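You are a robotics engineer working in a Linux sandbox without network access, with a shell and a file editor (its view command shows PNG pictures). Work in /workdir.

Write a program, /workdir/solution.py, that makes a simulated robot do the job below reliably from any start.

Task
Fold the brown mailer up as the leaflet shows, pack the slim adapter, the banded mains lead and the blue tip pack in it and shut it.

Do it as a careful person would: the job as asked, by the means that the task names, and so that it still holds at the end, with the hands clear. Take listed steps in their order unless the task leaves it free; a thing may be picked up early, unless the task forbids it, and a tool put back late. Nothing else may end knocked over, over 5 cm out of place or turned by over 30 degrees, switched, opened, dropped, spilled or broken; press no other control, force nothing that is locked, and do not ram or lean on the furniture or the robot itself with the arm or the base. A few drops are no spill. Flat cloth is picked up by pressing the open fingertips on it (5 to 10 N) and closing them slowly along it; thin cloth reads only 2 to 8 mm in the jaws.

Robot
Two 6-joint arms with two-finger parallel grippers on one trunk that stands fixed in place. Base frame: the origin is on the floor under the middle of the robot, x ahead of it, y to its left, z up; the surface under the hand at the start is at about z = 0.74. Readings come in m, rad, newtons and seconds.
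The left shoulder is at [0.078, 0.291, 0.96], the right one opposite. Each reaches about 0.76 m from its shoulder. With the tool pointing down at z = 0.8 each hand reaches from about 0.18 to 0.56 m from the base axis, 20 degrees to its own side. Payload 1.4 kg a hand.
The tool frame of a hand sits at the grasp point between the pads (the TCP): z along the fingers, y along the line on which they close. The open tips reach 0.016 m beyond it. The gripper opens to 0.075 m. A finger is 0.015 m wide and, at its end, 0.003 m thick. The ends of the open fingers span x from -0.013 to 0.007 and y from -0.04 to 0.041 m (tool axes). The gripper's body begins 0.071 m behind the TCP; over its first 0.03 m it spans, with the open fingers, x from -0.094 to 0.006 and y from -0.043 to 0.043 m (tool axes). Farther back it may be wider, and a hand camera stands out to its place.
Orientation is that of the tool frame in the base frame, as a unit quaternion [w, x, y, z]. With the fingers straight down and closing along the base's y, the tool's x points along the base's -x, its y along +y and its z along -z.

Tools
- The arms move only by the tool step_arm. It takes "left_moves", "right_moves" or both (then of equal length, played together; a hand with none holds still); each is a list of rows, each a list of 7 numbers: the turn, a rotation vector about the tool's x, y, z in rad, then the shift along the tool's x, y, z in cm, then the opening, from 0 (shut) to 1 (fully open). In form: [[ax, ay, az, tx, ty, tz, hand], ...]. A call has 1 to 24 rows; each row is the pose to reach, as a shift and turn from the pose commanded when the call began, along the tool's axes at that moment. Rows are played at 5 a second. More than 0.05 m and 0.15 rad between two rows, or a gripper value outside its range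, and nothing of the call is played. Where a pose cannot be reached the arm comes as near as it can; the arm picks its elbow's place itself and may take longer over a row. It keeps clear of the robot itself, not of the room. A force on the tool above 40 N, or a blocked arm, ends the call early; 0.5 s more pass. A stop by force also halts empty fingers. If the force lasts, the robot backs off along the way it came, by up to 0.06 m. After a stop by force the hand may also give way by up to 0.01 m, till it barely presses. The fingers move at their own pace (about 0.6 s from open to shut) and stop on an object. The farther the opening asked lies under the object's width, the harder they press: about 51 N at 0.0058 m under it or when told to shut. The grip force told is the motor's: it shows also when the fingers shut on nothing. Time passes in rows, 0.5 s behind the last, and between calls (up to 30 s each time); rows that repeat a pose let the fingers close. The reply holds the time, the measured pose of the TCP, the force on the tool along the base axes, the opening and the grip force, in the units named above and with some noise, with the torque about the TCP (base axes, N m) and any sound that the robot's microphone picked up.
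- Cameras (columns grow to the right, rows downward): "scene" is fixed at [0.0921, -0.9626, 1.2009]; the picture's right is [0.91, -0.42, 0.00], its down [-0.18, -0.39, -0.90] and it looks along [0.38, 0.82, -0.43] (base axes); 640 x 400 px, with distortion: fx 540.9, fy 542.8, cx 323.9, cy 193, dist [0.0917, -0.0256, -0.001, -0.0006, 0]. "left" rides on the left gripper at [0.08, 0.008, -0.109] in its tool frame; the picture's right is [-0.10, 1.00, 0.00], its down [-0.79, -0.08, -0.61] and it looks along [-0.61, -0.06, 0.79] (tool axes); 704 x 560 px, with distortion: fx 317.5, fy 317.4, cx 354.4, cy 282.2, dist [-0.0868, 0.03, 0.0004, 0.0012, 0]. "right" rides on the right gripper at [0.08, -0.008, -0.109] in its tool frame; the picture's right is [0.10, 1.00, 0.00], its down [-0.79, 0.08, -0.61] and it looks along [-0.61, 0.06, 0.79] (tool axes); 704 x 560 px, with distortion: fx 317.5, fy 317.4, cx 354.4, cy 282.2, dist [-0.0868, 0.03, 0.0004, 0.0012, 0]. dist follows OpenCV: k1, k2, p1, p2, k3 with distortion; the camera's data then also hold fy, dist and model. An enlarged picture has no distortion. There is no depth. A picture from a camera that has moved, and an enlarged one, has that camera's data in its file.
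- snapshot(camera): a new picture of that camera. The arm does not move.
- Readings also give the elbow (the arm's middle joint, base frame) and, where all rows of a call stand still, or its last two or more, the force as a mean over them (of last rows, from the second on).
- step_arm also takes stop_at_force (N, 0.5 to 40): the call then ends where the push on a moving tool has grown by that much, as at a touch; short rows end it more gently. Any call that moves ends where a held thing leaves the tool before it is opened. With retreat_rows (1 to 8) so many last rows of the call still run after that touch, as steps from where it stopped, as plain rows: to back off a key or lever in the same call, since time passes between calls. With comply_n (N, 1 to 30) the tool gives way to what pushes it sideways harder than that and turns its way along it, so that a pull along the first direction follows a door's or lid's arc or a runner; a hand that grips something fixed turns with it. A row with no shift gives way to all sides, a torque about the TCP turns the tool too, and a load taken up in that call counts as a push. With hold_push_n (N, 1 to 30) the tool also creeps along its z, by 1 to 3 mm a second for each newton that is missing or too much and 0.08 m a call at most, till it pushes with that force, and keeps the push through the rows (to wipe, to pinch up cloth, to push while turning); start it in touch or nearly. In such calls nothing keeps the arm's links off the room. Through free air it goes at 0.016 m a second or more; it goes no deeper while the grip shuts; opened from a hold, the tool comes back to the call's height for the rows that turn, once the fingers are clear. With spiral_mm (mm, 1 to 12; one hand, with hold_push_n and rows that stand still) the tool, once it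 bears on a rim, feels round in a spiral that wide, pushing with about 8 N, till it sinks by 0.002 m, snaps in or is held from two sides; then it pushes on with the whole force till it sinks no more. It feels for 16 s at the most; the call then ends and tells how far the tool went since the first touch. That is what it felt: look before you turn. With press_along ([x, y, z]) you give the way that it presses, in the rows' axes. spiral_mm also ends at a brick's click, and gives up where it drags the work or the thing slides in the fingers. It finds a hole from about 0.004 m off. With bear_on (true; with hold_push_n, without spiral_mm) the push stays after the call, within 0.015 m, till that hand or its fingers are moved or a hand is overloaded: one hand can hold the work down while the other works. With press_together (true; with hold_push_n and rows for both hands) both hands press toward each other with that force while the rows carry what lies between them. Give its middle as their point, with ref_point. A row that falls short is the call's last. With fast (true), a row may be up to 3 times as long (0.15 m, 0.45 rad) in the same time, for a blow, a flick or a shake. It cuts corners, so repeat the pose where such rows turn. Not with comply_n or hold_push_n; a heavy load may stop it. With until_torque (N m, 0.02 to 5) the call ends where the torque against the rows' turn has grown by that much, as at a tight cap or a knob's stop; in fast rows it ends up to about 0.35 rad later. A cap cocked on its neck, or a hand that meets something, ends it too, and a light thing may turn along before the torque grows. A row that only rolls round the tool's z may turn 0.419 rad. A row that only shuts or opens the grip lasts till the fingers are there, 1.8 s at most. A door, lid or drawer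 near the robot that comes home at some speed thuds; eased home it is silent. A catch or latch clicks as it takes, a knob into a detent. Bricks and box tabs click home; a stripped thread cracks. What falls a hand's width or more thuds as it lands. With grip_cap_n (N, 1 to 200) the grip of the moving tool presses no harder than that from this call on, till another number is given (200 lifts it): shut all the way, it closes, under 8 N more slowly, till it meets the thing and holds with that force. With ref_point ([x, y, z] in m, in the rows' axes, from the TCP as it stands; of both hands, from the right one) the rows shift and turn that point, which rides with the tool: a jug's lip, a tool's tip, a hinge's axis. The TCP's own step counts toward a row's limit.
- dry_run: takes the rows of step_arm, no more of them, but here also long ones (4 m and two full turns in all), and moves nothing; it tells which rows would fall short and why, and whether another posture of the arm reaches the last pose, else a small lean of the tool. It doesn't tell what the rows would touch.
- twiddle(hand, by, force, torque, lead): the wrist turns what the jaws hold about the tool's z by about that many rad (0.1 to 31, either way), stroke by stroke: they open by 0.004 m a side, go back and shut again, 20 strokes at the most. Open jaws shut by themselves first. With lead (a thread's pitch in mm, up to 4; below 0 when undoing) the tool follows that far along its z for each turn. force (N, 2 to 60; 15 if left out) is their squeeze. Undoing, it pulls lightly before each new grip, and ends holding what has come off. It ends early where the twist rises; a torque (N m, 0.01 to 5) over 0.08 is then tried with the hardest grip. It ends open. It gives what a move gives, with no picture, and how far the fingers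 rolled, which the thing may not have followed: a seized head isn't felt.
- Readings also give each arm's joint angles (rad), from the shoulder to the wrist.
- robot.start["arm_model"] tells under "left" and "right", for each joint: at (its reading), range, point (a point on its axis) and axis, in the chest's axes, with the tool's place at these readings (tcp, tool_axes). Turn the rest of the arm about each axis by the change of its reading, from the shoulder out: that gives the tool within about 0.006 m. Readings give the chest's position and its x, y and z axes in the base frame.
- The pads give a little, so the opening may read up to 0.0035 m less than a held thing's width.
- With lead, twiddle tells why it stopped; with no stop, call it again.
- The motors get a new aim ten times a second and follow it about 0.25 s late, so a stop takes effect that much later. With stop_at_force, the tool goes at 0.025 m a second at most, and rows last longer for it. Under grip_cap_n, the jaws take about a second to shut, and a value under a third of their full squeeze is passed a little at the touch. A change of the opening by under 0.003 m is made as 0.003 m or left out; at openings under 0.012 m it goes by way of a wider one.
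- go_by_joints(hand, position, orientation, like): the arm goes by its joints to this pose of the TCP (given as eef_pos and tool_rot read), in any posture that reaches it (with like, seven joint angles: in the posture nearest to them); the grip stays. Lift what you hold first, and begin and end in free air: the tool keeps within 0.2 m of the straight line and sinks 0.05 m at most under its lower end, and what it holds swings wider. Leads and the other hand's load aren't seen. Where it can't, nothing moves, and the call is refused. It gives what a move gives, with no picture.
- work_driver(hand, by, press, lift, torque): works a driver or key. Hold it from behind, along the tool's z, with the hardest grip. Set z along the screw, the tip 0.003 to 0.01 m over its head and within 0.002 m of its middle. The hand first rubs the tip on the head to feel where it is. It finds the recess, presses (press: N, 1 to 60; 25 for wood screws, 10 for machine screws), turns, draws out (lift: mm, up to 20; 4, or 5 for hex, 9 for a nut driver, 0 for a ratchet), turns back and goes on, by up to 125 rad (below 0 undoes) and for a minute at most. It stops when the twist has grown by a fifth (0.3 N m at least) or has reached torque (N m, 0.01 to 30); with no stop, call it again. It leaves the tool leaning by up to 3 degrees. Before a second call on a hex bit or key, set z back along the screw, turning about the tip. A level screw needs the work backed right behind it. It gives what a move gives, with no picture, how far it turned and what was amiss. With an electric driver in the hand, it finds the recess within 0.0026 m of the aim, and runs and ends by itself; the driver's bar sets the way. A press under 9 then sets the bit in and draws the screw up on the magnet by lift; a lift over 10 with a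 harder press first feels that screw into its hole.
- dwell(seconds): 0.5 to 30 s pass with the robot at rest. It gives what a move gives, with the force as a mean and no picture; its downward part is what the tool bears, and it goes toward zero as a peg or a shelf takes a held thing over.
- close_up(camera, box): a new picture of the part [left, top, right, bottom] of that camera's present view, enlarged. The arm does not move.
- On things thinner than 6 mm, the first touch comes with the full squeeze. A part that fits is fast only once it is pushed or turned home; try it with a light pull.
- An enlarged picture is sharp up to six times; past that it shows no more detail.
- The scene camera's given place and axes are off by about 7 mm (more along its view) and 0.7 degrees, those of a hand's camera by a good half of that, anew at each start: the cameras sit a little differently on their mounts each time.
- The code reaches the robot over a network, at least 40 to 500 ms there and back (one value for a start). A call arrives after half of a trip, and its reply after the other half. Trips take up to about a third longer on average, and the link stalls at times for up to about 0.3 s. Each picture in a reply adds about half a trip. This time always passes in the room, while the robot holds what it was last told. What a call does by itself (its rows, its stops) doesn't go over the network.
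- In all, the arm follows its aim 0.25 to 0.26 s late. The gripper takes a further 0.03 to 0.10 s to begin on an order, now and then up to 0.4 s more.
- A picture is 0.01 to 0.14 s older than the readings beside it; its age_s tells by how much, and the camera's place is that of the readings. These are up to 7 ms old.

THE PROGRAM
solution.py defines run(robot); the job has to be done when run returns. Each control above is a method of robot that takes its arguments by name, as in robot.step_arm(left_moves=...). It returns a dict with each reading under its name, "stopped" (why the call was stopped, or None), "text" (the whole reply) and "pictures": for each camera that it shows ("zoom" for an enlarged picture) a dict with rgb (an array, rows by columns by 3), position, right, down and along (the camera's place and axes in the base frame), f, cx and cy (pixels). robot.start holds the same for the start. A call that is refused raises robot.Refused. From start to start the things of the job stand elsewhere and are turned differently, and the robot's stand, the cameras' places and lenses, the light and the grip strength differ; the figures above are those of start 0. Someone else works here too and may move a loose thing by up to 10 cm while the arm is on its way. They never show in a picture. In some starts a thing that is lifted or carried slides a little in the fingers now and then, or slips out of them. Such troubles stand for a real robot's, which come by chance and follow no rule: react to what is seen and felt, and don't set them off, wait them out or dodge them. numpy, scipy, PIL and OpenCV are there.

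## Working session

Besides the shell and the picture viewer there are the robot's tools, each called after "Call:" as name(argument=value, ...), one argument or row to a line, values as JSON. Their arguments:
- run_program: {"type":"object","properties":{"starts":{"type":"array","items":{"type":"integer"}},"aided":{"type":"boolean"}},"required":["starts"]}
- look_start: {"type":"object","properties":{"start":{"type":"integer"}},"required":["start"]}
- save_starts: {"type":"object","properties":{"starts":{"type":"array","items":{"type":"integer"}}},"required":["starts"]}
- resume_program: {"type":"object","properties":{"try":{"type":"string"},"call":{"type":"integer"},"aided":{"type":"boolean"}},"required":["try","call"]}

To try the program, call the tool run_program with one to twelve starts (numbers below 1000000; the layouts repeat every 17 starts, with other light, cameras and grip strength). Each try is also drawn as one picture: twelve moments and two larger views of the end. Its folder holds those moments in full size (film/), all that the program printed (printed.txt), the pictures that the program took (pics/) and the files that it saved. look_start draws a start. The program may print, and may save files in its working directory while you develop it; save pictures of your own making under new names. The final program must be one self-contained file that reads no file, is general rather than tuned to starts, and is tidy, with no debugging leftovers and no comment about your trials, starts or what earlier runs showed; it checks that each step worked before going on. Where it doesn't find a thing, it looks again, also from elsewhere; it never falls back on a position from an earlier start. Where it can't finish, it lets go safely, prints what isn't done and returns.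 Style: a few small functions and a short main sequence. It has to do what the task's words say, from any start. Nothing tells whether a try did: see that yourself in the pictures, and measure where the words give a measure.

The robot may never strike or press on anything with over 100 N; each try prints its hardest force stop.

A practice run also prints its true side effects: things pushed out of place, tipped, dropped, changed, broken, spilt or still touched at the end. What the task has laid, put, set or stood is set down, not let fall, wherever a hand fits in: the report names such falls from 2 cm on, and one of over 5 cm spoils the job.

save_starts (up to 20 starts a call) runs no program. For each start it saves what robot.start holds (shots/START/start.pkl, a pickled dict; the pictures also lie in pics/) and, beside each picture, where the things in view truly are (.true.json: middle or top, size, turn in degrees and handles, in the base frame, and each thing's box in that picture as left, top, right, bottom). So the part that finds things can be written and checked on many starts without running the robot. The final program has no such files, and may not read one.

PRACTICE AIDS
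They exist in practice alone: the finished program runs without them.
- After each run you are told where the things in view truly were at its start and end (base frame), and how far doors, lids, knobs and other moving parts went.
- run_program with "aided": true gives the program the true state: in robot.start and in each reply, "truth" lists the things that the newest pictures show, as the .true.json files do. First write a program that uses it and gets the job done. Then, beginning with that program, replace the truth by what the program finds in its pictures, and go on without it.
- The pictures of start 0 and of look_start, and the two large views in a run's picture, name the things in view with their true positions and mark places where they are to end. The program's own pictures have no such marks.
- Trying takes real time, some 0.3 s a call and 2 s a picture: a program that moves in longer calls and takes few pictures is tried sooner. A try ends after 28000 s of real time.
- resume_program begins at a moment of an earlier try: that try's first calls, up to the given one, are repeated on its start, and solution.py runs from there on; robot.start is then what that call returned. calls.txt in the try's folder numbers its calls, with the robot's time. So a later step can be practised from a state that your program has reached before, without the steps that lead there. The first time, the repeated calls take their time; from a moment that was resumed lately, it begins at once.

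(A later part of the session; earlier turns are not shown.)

```bash
cd /workdir; cat src/c_card.py src/d_vision.py
```

```text
# ---------------------------------------------------------------- the mailer

CARD = 3.
Panel = namedtuple('Panel', 'parent hinge axis corners')
EAR = [(100, 67.5), (156, 67.5), (160, 71), (160, 114), (135, 127.5), (100, 130)]
HALF_TUCK = [(88, 256), (88, 297), (85, 309), (78, 316), (67, 318.5)]


def mirrored(corners):
    return [(-x, y) for x, y in corners[::-1]]


def blank_panels():
    """The blank's panels: each with its parent, its crease and its corners as it lies flat."""
    panels = {'floor': Panel(None, (0, 0), (1, 0), [(-103.2, -64), (103.2, -64), (103.2, 64), (-103.2, 64)]),
              'front': Panel('floor', (0, -64), (-1, 0), [(-100, -132), (100, -132), (100, -64), (-100, -64)]),
              'back': Panel('floor', (0, 64), (1, 0), [(-100, 64), (100, 64), (100, 132), (-100, 132)]),
              'lid': Panel('back', (0, 132), (1, 0), [(-92, 132), (92, 132), (92, 256), (-92, 256)]),
              'tuck': Panel('lid', (0, 256), (1, 0), HALF_TUCK + mirrored(HALF_TUCK))}
    sides = {'front ear': ('front', 100, [(x, -y) for x, y in EAR[::-1]]),
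             'back ear': ('back', 100, EAR),
             'outer wall': ('floor', 103.2, [(103.2, -65.5), (171.3, -65.5), (171.3, 65.5), (103.2, 65.5)]),
             'wall top': ('outer wall', 171.3, [(171.3, -61.5), (178.2, -61.3), (178.2, 61.3), (171.3, 61.5)]),
             'inner wall': ('wall top', 178.2, [(178.2, -61.3), (244.3, -58.5), (244.3, 58.5), (178.2, 61.3)]),
             'wing': ('lid', 92, [(92, 136), (105, 138), (117, 145), (130, 157), (142, 173), (151.5, 188),
                                  (151.5, 229), (92, 250)])}
    for side, sign in ('right', 1), ('left', -1):
        for name, (parent, x, corners) in sides.items():
            panels[f'{side} {name}'] = Panel(parent if parent in panels else f'{side} {parent}', (sign * x, 0),
                                             (0, -sign), corners if sign > 0 else mirrored(corners))
    return panels


PANELS = blank_panels()


def panel_poses(angles):
    """Each panel's pose in the mailer's frame, with the creases at these angles."""
    poses = {None: np.eye(4)}
    for name, panel in PANELS.items():
        hinge = frame((*panel.hinge, CARD / 2))
        poses[name] = poses[panel.parent] @ hinge @ frame(rotation=turn((*panel.axis, 0), angles.get(name, 0))) @ inv(hinge)
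    return poses


class Mailer:
    """Where the mailer stands and how far each crease is folded."""

    def __init__(self):
        self.pose = on_table(385, 0, -90)
        self.angles = dict.fromkeys(list(PANELS)[1:], 0.)


# ---------------------------------------------------------------- pictures

CELL = 4.                                   # mm a cell of the table's map
MAP_X, MAP_Y = np.arange(100, 780, CELL), np.arange(-660, 680, CELL)
FINGER_HULL = [(x, y, z) for z, back, wedge in ((17, 4, -7), (-37, 15, -50), (-60, 24, -97))
               for x in (7, wedge) for y in (0, back)]


class Picture:
    """A hand camera's picture, with the joint readings at which it was taken."""

    def __init__(self, hand, shot):
        self.hand, self.joints, self.width, self.shot = hand, hand.joints(), hand.width, shot
        colour = cv2.GaussianBlur(shot['rgb'].astype(np.float32), (0, 0), .8) + 1
        self.grey = colour.mean(2)
        self.warm = (colour[..., 0] - colour[..., 2]) / (colour[..., 0] + colour[..., 2])
        self.green = colour[..., 1] / self.grey - 1
        self.clear = self.unhidden()

    def camera(self, errors=None):
        return self.hand.pose(self.joints, errors) @ self.hand.mount(errors)

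    def project(self, points, camera):
        x, y, depth = np.moveaxis(carry(inv(camera), points), -1, 0)
        x, y = (np.clip(a / np.maximum(depth, 1), -3, 3) for a in (x, y))
        (k1, k2, p1, p2, k3), r2, shot = self.shot['dist'], x * x + y * y, self.shot
        stretch = 1 + r2 * (k1 + r2 * (k2 + r2 * k3))
        return np.stack([shot['f'] * (x * stretch + 2 * p1 * x * y + p2 * (r2 + 2 * x * x)) + shot['cx'],
                         shot['fy'] * (y * stretch + 2 * p2 * x * y + p1 * (r2 + 2 * y * y)) + shot['cy']], -1)

    def unhidden(self):
        """1 where the hand's own fingers and body are not in the way."""
        clear = np.ones(self.grey.shape, np.uint8)
        for sign in 1, -1:
            hull = self.project((np.array(FINGER_HULL) + self.width / 2 * Y) * (1, sign, 1) - TIP[:3, 3], self.hand.mount())
            cv2.fillConvexPoly(clear, cv2.convexHull(hull.astype(np.int32)), 0)
        clear[int(.7 * len(clear)):] = 0
        return cv2.erode(clear, np.ones((13, 13), np.uint8), borderValue=0).astype(np.float32)

    def from_above(self, image, height, xs=MAP_X, ys=MAP_Y):
        """An image of this camera, laid on a level plane at this height over the table."""
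        grid = np.stack(np.broadcast_arrays(xs[:, None], ys, TABLE + height), -1)
        return sample(image, self.project(grid, self.camera()))

    def brownness(self):
        """1 on card and 0 on the grey table, whatever the light."""
        return np.clip((self.warm - .04) / .16, 0, 1) * (np.abs(self.green) < .09)


def sample(image, pixels):
    return cv2.remap(image, pixels.astype(np.float32), None, cv2.INTER_LINEAR)


def snapshot(hand):
    return Picture(hand, hand.cell.call('snapshot', camera=hand.name)['pictures'][hand.name])


def best_match(evidence, stencil, yaws):
    """Where on the map a stencil fits best, and turned how: its score and its pose."""
    found, half = [], len(stencil) // 2
    for yaw in yaws:
        rotation = turn(Z, yaw)[:2, :2]
        turned = cv2.warpAffine(stencil, np.c_[rotation, half - rotation @ (half, half)], stencil.shape[:2],
                                flags=cv2.WARP_INVERSE_MAP + cv2.INTER_LINEAR)
        score = np.atleast_3d(cv2.filter2D(evidence, -1, turned, borderType=cv2.BORDER_CONSTANT)).sum(2)
        i, j = np.unravel_index(score.argmax(), score.shape)
        found.append((score[i, j], MAP_X[i], MAP_Y[j], yaw))
    score, *place = max(found)
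    return score, on_table(*place)


def sum_within(image, shapes):
    """The sum of an image within the convex hulls of these sets of pixels."""
    mask = np.zeros(image.shape, np.uint8)
    for pixels in shapes:
        cv2.fillConvexPoly(mask, cv2.convexHull(np.round(8 * pixels).astype(np.int32)), 1, shift=3)
    return cv2.mean(image, mask)[0] * cv2.countNonZero(mask)


def climb(score, x, steps, halvings):
    """Go uphill from x, one coordinate at a time, with ever smaller steps."""
    best = score(x)
    for _ in range(halvings + 1):
        before = -np.inf
        while best > before:
            before = best
            for step in np.r_[np.diag(steps), -np.diag(steps)]:
                if (found := score(x + step)) > best:
                    x, best = x + step, found
        steps = steps / 2
    return x


# ---------------------------------------------------------------- finding the mailer

Sighting = namedtuple('Sighting', 'picture camera weight')   # a camera's pose in the flat blank's frame
TIP_CORNERS = (6.5, -39, 2), (6.5, 39, 2)
ERROR_SIZES = np.repeat([10, .012, .05, .05, 4, .006], 3)


def rim(panel, spacing=5):
    """Points round a panel, and the directions that lead out of it there."""
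    points, outward = [], []
    for a, b in zip(panel.corners, np.roll(panel.corners, -1, 0)):
        count = int(norm(b - a) / spacing) + 1
        points += [(*(a + (b - a) * (k + .5) / count), CARD / 2) for k in range(count)]
        outward += [np.cross((*(b - a) / norm(b - a), 0), Z)] * count
    return np.array(points), np.array(outward)


RIMS = {name: rim(panel) for name, panel in PANELS.items()}
RIM_POINTS, RIM_OUTWARD = (np.vstack(part) for part in zip(*RIMS.values()))
RIM_PANEL = np.repeat(np.arange(len(RIMS)), [len(points) for points, _ in RIMS.values()])


def blank_stencil():
    """The flat blank on the map's grid: 1 inside it and -1 in a belt round it."""
    half = int(360 / CELL)
    inside = np.zeros((2 * half + 1,) * 2, np.float32)
    for panel in PANELS.values():
        cv2.fillPoly(inside, [np.round(np.array(panel.corners)[:, ::-1] / CELL + half).astype(np.int32)], 1)
    return 2 * inside - cv2.dilate(inside, np.ones((17, 17), np.uint8))


def find_blank(pictures):
    """The flat blank's rough pose."""
    evidence = sum(p.from_above((2 * p.brownness() - 1) * p.clear, CARD) for p in pictures)
    return best_match(np.clip(evidence, -2, 2), blank_stencil(), range(0, 360, 4))[1]


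def folded(points, panels, angles):
    """Where points of the flat blank, on the panels with these numbers, lie in the mailer's frame."""
    poses = panel_poses(angles)
    poses = np.array([poses[name] for name in PANELS])[panels]
    return np.einsum('nij,nj->ni', poses[:, :3, :3], points) + poses[:, :3, 3]


def outline(picture, camera, angles):
    """The rim points that lie on the mailer's outline in a picture: points, panels, pixels and outward directions."""
    def pixels(offset):
        return picture.project(folded(RIM_POINTS + offset, RIM_PANEL, angles), camera)

    middle, faces = pixels(0), (pixels(-CARD / 2 * Z), pixels(CARD / 2 * Z))
    along = pixels(np.cross(Z, RIM_OUTWARD)) - middle
    normal = along[:, ::-1] * (1, -1) / (norm(along, axis=1)[:, None] + 1e-9)
    normal *= np.sign(np.sum(normal * (pixels(RIM_OUTWARD) - middle), 1))[:, None]
    upper = np.sum(normal * (faces[1] - middle), 1)[:, None] > 0
    covered = np.zeros_like(picture.grey)
    for number in range(len(PANELS)):
        hull = cv2.convexHull(np.vstack([face[RIM_PANEL == number] for face in faces]).astype(np.float32))
        cv2.fillConvexPoly(covered, np.round(hull).astype(np.int32), 1)
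    edge = np.where(upper, faces[1], faces[0])
    beyond = edge[:, None] + normal[:, None] * np.array([[2.5], [4]])
    keep = (sample(covered, beyond).max(1) < .3) & (sample(picture.clear, beyond).min(1) > .9)
    points = RIM_POINTS + np.where(upper, 1, -1) * CARD / 2 * Z
    return points[keep], RIM_PANEL[keep], edge[keep], normal[keep]


def edges_seen(picture, camera, angles, reach):
    """The outline's points for which an end of the card is seen within `reach` pixels, with the pixels where it is."""
    points, panels, edge, normal = outline(picture, camera, angles)
    if not len(points):
        return points, panels, edge, normal
    steps = np.arange(-reach - 1.5, reach + 2, .5)
    lines = edge[:, None] + normal[:, None] * steps[:, None]
    brown, clear = sample(picture.brownness(), lines), sample(picture.clear, lines)
    fall = (brown[:, :-6] - brown[:, 6:]) * (clear[:, 3:-3] > .9)
    near = np.abs(np.arange(fall.shape[1]) - fall.argmax(1)[:, None]) <= 4
    weight = np.clip(fall, 1e-6, 1) ** 2 * near
    seen = edge + normal * (weight @ steps[3:-3] / weight.sum(1))[:, None]
    keep = fall.max(1) > .4
    return points[keep], panels[keep], seen[keep], normal[keep]


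def sight_blank(picture, blank, reaches):
    """Fit the camera to the flat blank's outline; None if too little of it is found."""
    camera = inv(blank) @ picture.camera()
    for reach in reaches:
        points, _, seen, normal = edges_seen(picture, camera, {}, reach)

        def misses(x):
            return np.r_[np.sum((picture.project(points, camera @ nudge(x)) - seen) * normal, 1), x[:3] / 50, 5 * x[3:]]

        fit = least_squares(misses, np.zeros(6), loss='cauchy', f_scale=max(.5, reach / 6), x_scale=[10] * 3 + [.03] * 3)
        camera = camera @ nudge(fit.x)
    if np.sum(np.abs(fit.fun) < 1.2) < max(80, .7 * len(outline(picture, camera, {})[0])):
        return None
    scatter = 4 * inv(fit.jac.T @ fit.jac) + np.diag([.4] * 3 + [.0015] * 3) ** 2
    return Sighting(picture, camera, np.linalg.cholesky(inv(scatter)).T)


def fingertips(pictures):
    """The pixels of the two open fingertips, which are dark in all of a hand's pictures."""
    grey, first, tips = np.max([p.grey for p in pictures], 0), pictures[0], []
    for u, v in first.project(TIP_CORNERS, first.hand.mount()):
        us, vs = np.arange(u - 40, u + 40, .25), np.arange(v - 30, v + 40, .25)
        patch = sample(grey, np.stack(np.meshgrid(us, vs), -1))
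        parts, _ = ndimage.label(patch < (np.percentile(patch, 4) + np.percentile(patch, 60)) / 2)
        rows, columns = np.nonzero(parts == np.bincount(parts[-1])[1:].argmax() + 1)
        tips.append((us[columns[rows < rows.min() + 10]].mean(), vs[rows.min()]))
    return np.array(tips)


def calibrate(cell, rounds):
    """Fit the arms' and cameras' errors to rounds of sightings, in each of which the blank lay still.

    Sets the mailer's pose to that of the last round and returns that round's typical misfit, 1 being normal.
    """
    pictures = {hand: [s.picture for sightings in rounds for s in sightings if s.picture.hand is hand]
                for hand in cell.hands}
    if not all(pictures.values()):
        raise Trouble('a hand did not see the blank')
    tips = {hand: fingertips(pictures[hand]) for hand in cell.hands}
    guesses = [sightings[0].picture.camera() @ inv(sightings[0].camera) for sightings in rounds]

    def unpack(x):
        blanks = [on_table(*(guess[:2, 3] + 10 * shift[:2]), heading(guess) + shift[2])
                  for guess, shift in zip(guesses, x[36:].reshape(-1, 3))]
        return dict(zip(cell.hands, x[:36].reshape(2, 18) * ERROR_SIZES)), blanks

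    def misses(x):
        errors, blanks = unpack(x)
        parts = [x[:36]]
        parts += [(pictures[h][0].project(TIP_CORNERS, h.mount(errors[h])) - tips[h]).ravel() / .4 for h in cell.hands]
        for blank, sightings in zip(blanks, rounds):
            for picture, camera, weight in sightings:
                miss = inv(blank @ camera) @ picture.camera(errors[picture.hand])
                parts.append(weight @ np.r_[miss[:3, 3], unspin(miss[:3, :3])])
        return np.concatenate(parts)

    start = np.r_[cell.left.errors / ERROR_SIZES, cell.right.errors / ERROR_SIZES, np.zeros(3 * len(rounds))]
    fit = least_squares(misses, start, loss='soft_l1', f_scale=3, max_nfev=12)
    errors, blanks = unpack(fit.x)
    for hand in cell.hands:
        hand.errors = errors[hand]
        for picture in pictures[hand]:
            picture.clear = picture.unhidden()
    cell.mailer.pose = blanks[-1]
    return np.sqrt(np.mean(fit.fun[-6 * len(rounds[-1]):] ** 2))


def sight_all(pictures, blank, reaches=(40, 25, 15, 8, 4, 3)):
    return list(filter(None, (sight_blank(picture, blank, reaches) for picture in pictures)))
```

```bash
cd /workdir; cat src/e_things.py src/f_setup.py src/g_pack.py
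```

```text
# ---------------------------------------------------------------- finding the things and free room

Thing = namedtuple('Thing', 'name size bevel patch berth')   # patch: its white part; berth: its place in the mailer
ADAPTER = Thing('slim adapter', (104, 48, 26), 3, (56, 35), (-46, 2))
LEAD = Thing('banded mains lead', (100, 32, 18), 13, (42, 32), (54, 2))
PACK = Thing('blue tip pack', (55, 40, 18), 0, (0, 0), (8, -15))
THINGS = ADAPTER, LEAD, PACK


def against_table(picture):
    """A picture's brightness and warmth as compared with those of the bare table."""
    clear, grey, warm = (picture.from_above(image, 0, np.arange(260, 600, 8.), np.arange(-500, 560, 8.))
                         for image in (picture.clear, picture.grey, picture.warm))
    plain = (clear > .9) & (np.abs(warm + .02) < .09) & (grey > 80)
    if not plain.any():
        return picture.grey / 150, picture.warm
    return picture.grey / np.median(grey[plain]), picture.warm - np.median(warm[plain])


def bare_table(pictures):
    """The map's cells that most pictures show as bare table."""
    votes = 0
    for p in pictures:
        light, warm = against_table(p)
        plain = (np.abs(warm) < .07) & (np.abs(p.green) < .05) & (light > .55) & (light < 1.27)
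        votes += p.from_above((2 * plain - 1) * p.clear, 0)
    return votes > 0


def thing_evidence(picture, thing):
    """Two images, between -1 and 1: of the thing's own colour and of white."""
    light, warm = against_table(picture)
    if thing is not PACK:
        body = np.minimum((.54 - light - 7 * np.clip(warm + .025, -.06, 0)) / .08, (.22 - np.abs(warm + .1)) / .03)
    else:
        body = (-warm - .22) / .08
    white = np.minimum((light - 1.1) / .1, (.1 - warm) / .03)
    return [(np.clip(image, -1, 1) * picture.clear).astype(np.float32) for image in (body, white)]


def thing_stencil(thing, step):
    """What those two images, seen from above, should show round the thing's middle; a perfect match scores 1."""
    half = int(thing.size[0] / step)
    along, across = np.abs(np.mgrid[-half:half + 1, -half:half + 1]) * 2 * step

    def within(length, width, *_):
        return np.clip((length - along) / step / 2 + .5, 0, 1) * np.clip((width - across) / step / 2 + .5, 0, 1)

    body, patch = within(*thing.size), within(*thing.patch) * any(thing.patch)
    dark, belt = body - patch, within(*np.add(thing.size, 36)) - body
    belt /= belt.sum()
    stencil = np.dstack([dark / dark.sum() - belt, patch / dark.sum() - belt * patch.max() / 2])
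    return cv2.GaussianBlur((stencil / np.abs(stencil).sum()).astype(np.float32), (0, 0), 2.5 / step)


def cover(pose, corners, xs=MAP_X, ys=MAP_Y):
    """The map's cells under a polygon."""
    cells = (carry(pose, np.pad(corners, ((0, 0), (0, 1))))[:, :2] - (xs[0], ys[0])) / (xs[1] - xs[0])
    return cv2.fillPoly(np.zeros((len(xs), len(ys)), np.uint8), [np.round(cells[:, ::-1]).astype(np.int32)], 1) > 0


def oblong(length, width):
    return np.array([(1, 1), (-1, 1), (-1, -1), (1, -1)]) * (length, width) / 2


def footprint(thing, margin):
    return oblong(*np.add(thing.size[:2], 2 * margin))


def guess_thing(cell, pictures, thing):
    """The pose on the map that looks most like the thing."""
    evidence, seen = 0, 0
    for p in pictures:
        body, white = thing_evidence(p, thing)
        evidence += np.dstack([p.from_above(body, thing.size[2] / 2), p.from_above(white, thing.size[2])])
        seen += p.from_above(p.clear, thing.size[2] / 2)
    evidence /= np.maximum(seen, 1)[..., None]
    for other, place in cell.places.items():
        if {thing, other} == {ADAPTER, LEAD}:
            evidence[cover(place, footprint(other, 4))] = -1
    return best_match(evidence, thing_stencil(thing, CELL), range(0, 180, 6))[1]


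def fit_thing(pictures, thing, guess):
    """The pose near the guess at which the thing's shape fits the pictures; None if they don't show it there."""
    cameras, clears = [p.camera() for p in pictures], [p.clear for p in pictures]
    bodies = [thing_evidence(p, thing)[0] for p in pictures]
    shape = np.vstack([oblong(*thing.size[:2] - thing.bevel * cut) for cut in 2 * np.eye(2)])
    belt, top = footprint(thing, 12), thing.size[2]
    patch = oblong(*thing.patch), (top / 2, top) if thing is LEAD else (top,)

    def under(images, pose, corners, heights=(0, top)):
        block = carry(pose, [(x, y, z) for x, y in corners for z in heights])
        return sum(sum_within(image, [p.project(block, camera)]) for p, camera, image in zip(pictures, cameras, images))

    def moved(x):
        return guess @ frame((*x[:2], 0), turn(Z, x[2]))

    def likeness(x):
        return under(bodies, moved(x), shape) - 1.5 * under(bodies, moved(x), *patch)

    pose = moved(climb(likeness, np.zeros(3), np.array([8, 8, 8]), 4))
    white, inside, around = (np.array([under(images, pose, *part) for images in (bodies, clears)])
                             for part in (patch, [shape], [belt]))
    white, inside, around = (dark / (seen + 50) for dark, seen in (white, inside - white, around - inside))
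    return pose if inside > .2 and inside - around > 1 and (white < inside - .5 or thing is PACK) else None


def find_thing(cell, pictures, thing):
    return fit_thing(pictures, thing, guess_thing(cell, pictures, thing))


def agree(a, b, shift, degrees):
    """Whether two poses on the table are alike, but for a half turn."""
    step = inv(a) @ b
    return norm(step[:2, 3]) < shift and abs((heading(step) + 90) % 180 - 90) < degrees


# ---------------------------------------------------------------- getting ready

STATIONS = [on_table(x, y, -90) for x, y in ((385, 0), (380, 20), (372, 40), (368, 60), (365, 80))]
HALF_ROOM = [(200, -150), (285, -90), (285, -50), (385, -50), (385, 90), (280, 120), (185, 150), (172, 250), (110, 335)]
ROOM = HALF_ROOM + mirrored(HALF_ROOM)       # what the blank and the hands need of the table
DRAG_SPOTS = (195, -35), (195, 35), (140, -40), (140, 40), (130, -95), (130, 95)
WIDE_VIEWS = ((150, -50, 220, aim(-90, 5, 0)), (380, -85, 220, aim(-90, 0, 0)), (340, 20, 220, aim(-90, 5, 20)),
              (240, 0, 200, aim(-20, 20, 5)))
CLOSE_VIEWS = ((150, 0, 160, aim(0, 50, 0)), (130, -60, 110, aim(0, 25, 15)), (200, -10, 100, aim(-90, 45, 20)),
               (160, 40, 120, aim(-90, -5, 30)), (150, 20, 110, aim(-90, 0, 10)))


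def tour(cell, views, within):
    """Both hands' pictures from each of these views."""
    pictures = []
    for view in views:
        move(*(hand.to(hand.at(*view, within=within), grip=OPEN, push=0) for hand in cell.hands), pace=BRISK, hold=2)
        pictures += [snapshot(hand) for hand in cell.hands]
        for hand in cell.hands:
            hand.anchor()
    return pictures


def study_blank(cell, views, within):
    """Find the flat blank and use it as a gauge for the arms and cameras; gives the pictures."""
    for shift in (0, 0, 0), (30, 0, 30), (-30, 20, 30):
        pictures = tour(cell, views, within @ frame(shift))
        sightings = sight_all(pictures, find_blank(pictures))
        if all(sum(s.picture.hand is hand for s in sightings) > 1 for hand in cell.hands):
            if calibrate(cell, cell.rounds + [sightings]) < 2:
                cell.rounds.append(sightings)
                return pictures
    raise Trouble('the flat blank was not found')


def find_things(cell, pictures, things):
    """Note where the things lie, looking again from elsewhere for any that the pictures don't show."""
    for thing in things:
        for shift in (0, 0, 0), (0, -30, 40), (0, 60, 20), None:
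            place = find_thing(cell, pictures, thing)
            if place is not None:
                break
            if shift is None:
                raise Trouble(f'the {thing.name} was not found')
            pictures = tour(cell, WIDE_VIEWS[1:3], STATIONS[0] @ frame(shift))
        cell.places[thing] = place


def under_blank(*poses):
    return np.any([cover(pose, panel.corners) for pose in poses for panel in PANELS.values()], 0)


def grown(cells, margin):
    return ndimage.distance_transform_edt(~cells) * CELL <= margin


def survey(cell):
    """Find everything, map the free table and choose the place at which to work."""
    pictures = study_blank(cell, WIDE_VIEWS, STATIONS[0])
    find_things(cell, pictures, (LEAD, ADAPTER, PACK))
    loose = [cover(place, footprint(thing, 22)) for thing, place in cell.places.items()]
    free = bare_table(pictures) | grown(under_blank(cell.mailer.pose), 12) | np.any(loose, 0)
    cell.taken = ndimage.binary_opening(~free, iterations=1)
    behind = cell.taken & (MAP_X[:, None] > 380)
    cell.station = min(STATIONS, key=lambda station: (behind & cover(station, ROOM)).sum() + station[1, 3] / 20)


def way_of_blank(cell):
    return [between(cell.mailer.pose, cell.station, share) for share in np.linspace(0, 1, 7)]


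def on_blank(hand, spot, blank, z=1):
    """The pose of a finger on a spot of the blank; the tool stays square to the robot."""
    return frame(hand.at(*spot, z, np.eye(3), within=blank)[:3, 3],
                 hand.at(0, 0, 0, aim(-50, 5, 8), within=hand.cell.station)[:3, :3])


def drag_spot(hand, way):
    """The spot of the blank that the hand reaches best all along the way."""
    def comfort(pose):
        return min(hand.slack(pose), (pose[0, 3] - 240) / 200)

    return max(DRAG_SPOTS, key=lambda spot: min(comfort(on_blank(hand, spot, blank)) for blank in way))


def drag_blank(cell):
    """Slide the flat blank to the working place with a fingertip of each hand."""
    way, hands = way_of_blank(cell), cell.hands
    paths = {h: [on_blank(h, drag_spot(h, way), blank) for blank in way] for h in hands}

    def left_to_go(hand):
        return (paths[hand][-1] - hand.pose())[:3, 3] * (1, 1, 0)

    def pull(hand):
        ahead = (-hand.side, 1, 1) * (left_to_go(hand) @ way[0][:3, :3])
        return 5 * ahead / max(norm(ahead), 10) - 8 * Z

    move(*(h.to(*(frame(z * Z) @ paths[h][0] for z in (110, 16)), grip=0) for h in hands), pace=BRISK, hold=0)
    move(*(h.to(paths[h][0]) for h in hands), pace=6, hold=0)
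    move(*(h.to(push=-8 * Z) for h in hands), least=3, hold=0)
    move(*(h.to(push=pull(h)) for h in hands), least=2, hold=0)
    move(*(h.to(*paths[h][1:]) for h in hands), pace=10)
    for _ in range(3):
        if max(norm(left_to_go(h)) for h in hands) > 3:
            move(*(h.to(frame(np.clip(left_to_go(h), -15, 15)) @ h.goal()) for h in hands), pace=6)
    move(*(h.to(paths[h][-1], push=0, relax=True) for h in hands), least=3, hold=0)
    move(*(h.to(frame(120 * Z) @ h.goal()) for h in hands), hold=0)


def square_blank(cell):
    """Bring the blank to the working place, with the loose things out of the way."""
    for _ in range(4):
        clear_room(cell)
        if not agree(cell.mailer.pose, cell.station, 10, 2.5):
            drag_blank(cell)
        study_blank(cell, CLOSE_VIEWS, cell.station)
        if agree(cell.mailer.pose, cell.station, 12, 3):
            return
    raise Trouble('the blank would not slide into place')


# ---------------------------------------------------------------- carrying things

Grasp = namedtuple('Grasp', 'hand thing lean tilt')   # the tool leans along the thing and tilts across it
PACKING_LEAN, CARRY_HEIGHT = 15, 105


def holding(grasp, place, height=0):
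    """The pose that holds a thing by its near end, this high over a place whose x runs along the thing."""
    hand, thing, lean, tilt = grasp
    tool = turn(Y, tilt) @ aim(-90, 0, lean)
    return hand.at(0, -25 * (thing.size[0] > 80), thing.size[2] / 2 - 3 + abs(tilt) / 4 + height, tool,
                   within=place @ frame(rotation=turn(Z, -90)))


def ease(grasp, place):
    return min(grasp.hand.slack(holding(grasp, place, height)) for height in (0, CARRY_HEIGHT))


def handier_end(grasp, place):
    return max(place, place @ frame(rotation=turn(Z, 180)), key=lambda end: ease(grasp, end))


def choose_grasp(cell, thing):
    """The plainest grasp that reaches the thing."""
    place = cell.places[thing]
    hand = cell.left if place[1, 3] > cell.station[1, 3] else cell.right
    grasps = [Grasp(hand, thing, lean, tilt) for lean in (PACKING_LEAN, 5, 25, 35, 42) for tilt in (0, 8, -8, 16, -16)]
    grasps = [grasp for grasp in grasps if ease(grasp, handier_end(grasp, place)) > .1]
    if not grasps:
        raise Trouble(f'the {thing.name} is out of reach')
    return min(grasps, key=lambda grasp: abs(grasp.lean - PACKING_LEAN) + 2 * abs(grasp.tilt))


def holds(grasp):
    return abs(grasp.hand.width - grasp.thing.size[1]) < 5


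def note(cell, thing, place):
    """Remember where a thing was seen, or forget its place if it was not."""
    cell.places.pop(thing, None)
    if place is not None:
        cell.places[thing] = place


def close_in(grasp):
    """Come down on a thing, watching it on the way, and grip it. False if it is not where it was thought to be."""
    hand, thing, cell = grasp.hand, grasp.thing, grasp.hand.cell
    for height, pace, slip in (CARRY_HEIGHT, BRISK, 25), (40, 20, 10), (0, 12, 8):
        place = handier_end(grasp, cell.places[thing])
        hand.go(holding(grasp, place, height), grip=min(OPEN, thing.size[1] + 28), push=0, pace=pace, hold=2)
        seen = fit_thing([snapshot(hand)], thing, place)
        if seen is None or not agree(seen, place, slip, slip):
            hand.go(holding(grasp, place, CARRY_HEIGHT), pace=BRISK)
            note(cell, thing, find_thing(cell, [snapshot(hand)], thing))
            return False
        if height:
            cell.places[thing] = seen
    hand.go(grip=0, squeeze=30, hold=6)
    if not holds(grasp):
        hand.go(grip=OPEN, hold=3)
        hand.go(holding(grasp, place, CARRY_HEIGHT))
    return holds(grasp)


def pick(cell, thing):
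    """Find the thing and lift it; gives the grasp, or None if that failed."""
    if thing not in cell.places:
        rest(*cell.hands)
        find_things(cell, tour(cell, WIDE_VIEWS[:2], STATIONS[0]), [thing])
        rest(*cell.hands)
    grasp = choose_grasp(cell, thing)
    if close_in(grasp):
        del cell.places[thing]
        grasp.hand.go(frame(30 * Z) @ grasp.hand.goal(), hold=0)
        return grasp


def set_down(grasp, place, *way):
    """Carry the held thing along a way, lower it to its place and let go; whether it is then seen there."""
    hand, thing, cell = grasp.hand, grasp.thing, grasp.hand.cell
    hand.go(*way, holding(grasp, place, 60), pace=BRISK)
    if not holds(grasp):
        hand.go(holding(grasp, place, CARRY_HEIGHT), grip=OPEN, pace=BRISK)
        return False
    hand.go(holding(grasp, place, 15), holding(grasp, place, -1), pace=10)
    hand.go(grip=thing.size[1] + 8, hold=3)
    hand.go(holding(grasp, place, 30), holding(grasp, place @ frame(-10 * X), CARRY_HEIGHT))
    seen = fit_thing([snapshot(hand)], thing, place)
    note(cell, thing, seen)
    return seen is not None and agree(seen, place, 14, 12)


def needed_room(cell):
    return cover(cell.station, ROOM) | grown(under_blank(*way_of_blank(cell)), 10)


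def parking_place(cell, grasp):
    """A free spot beside the working room that the hand reaches with ease."""
    others = [cover(place, footprint(thing, 15)) for thing, place in cell.places.items()]
    blocked = np.any([grown(cell.taken, 10), needed_room(cell), *others], 0) | (MAP_X[:, None] < 260)
    away = np.hypot(MAP_X[:, None] - 380, MAP_Y - 340 * grasp.hand.side)
    evidence = (-1. * blocked - away / 2e4 - (away > 210)).astype(np.float32)
    stencil = cover(np.eye(4), oblong(grasp.thing.size[0] + 20, 90), *[CELL * np.arange(-25, 26)] * 2)
    places = [best_match(evidence + 3, (stencil / stencil.sum()).astype(np.float32), [yaw])
              for yaw in (0, -30, 30, -60, 60)]
    return max(places, key=lambda found: found[0] - abs(heading(found[1])) / 2e4 - (ease(grasp, found[1]) < .1))[1]


def park(cell, thing):
    """Set a thing down out of the way, where it is easy to take again."""
    for _ in range(6):
        grasp = pick(cell, thing)
        if grasp:
            place = parking_place(cell, grasp)
            if set_down(grasp, place, frame(40 * Z) @ grasp.hand.goal()):
                return
    raise Trouble(f'the {thing.name} could not be moved aside')


def clear_room(cell):
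    """Park what lies in the way of the folding, or could not be packed from where it lies."""
    for thing in THINGS:
        in_the_way = (cover(cell.places[thing], footprint(thing, 0)) & needed_room(cell)).any()
        if in_the_way or choose_grasp(cell, thing)[2:] != (PACKING_LEAN, 0):
            park(cell, thing)
            move(*(h.to(h.at(*WIDE_VIEWS[0], within=cell.station), grip=OPEN) for h in cell.hands), pace=BRISK)


def pack(cell, thing):
    """Lay a thing in its place in the mailer, keeping in front of the standing lid."""
    for _ in range(6):
        hand = choose_grasp(cell, thing).hand if thing in cell.places else None
        if hand:
            hand.go(hand.at(290, -50, 130, aim(-90, 0, 20)), pace=BRISK, hold=0)
        grasp = pick(cell, thing)
        if not grasp:
            continue
        hand, berth = grasp.hand, cell.mailer.pose @ frame((*thing.berth, CARD), turn(Z, 90))
        beside = hand.at(290, -45, CARRY_HEIGHT + 8, aim(-90, 0, grasp.lean + 5))
        done = set_down(grasp, berth, frame(80 * Z) @ hand.goal(), beside,
                        holding(grasp, berth @ frame(-15 * X), CARRY_HEIGHT))
        hand.go(hand.at(200, -50, 125, aim(-90, 0, 20)), pace=BRISK, hold=0)
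        rest(hand)
        if done:
            return
    raise Trouble(f'the {thing.name} could not be packed')
```

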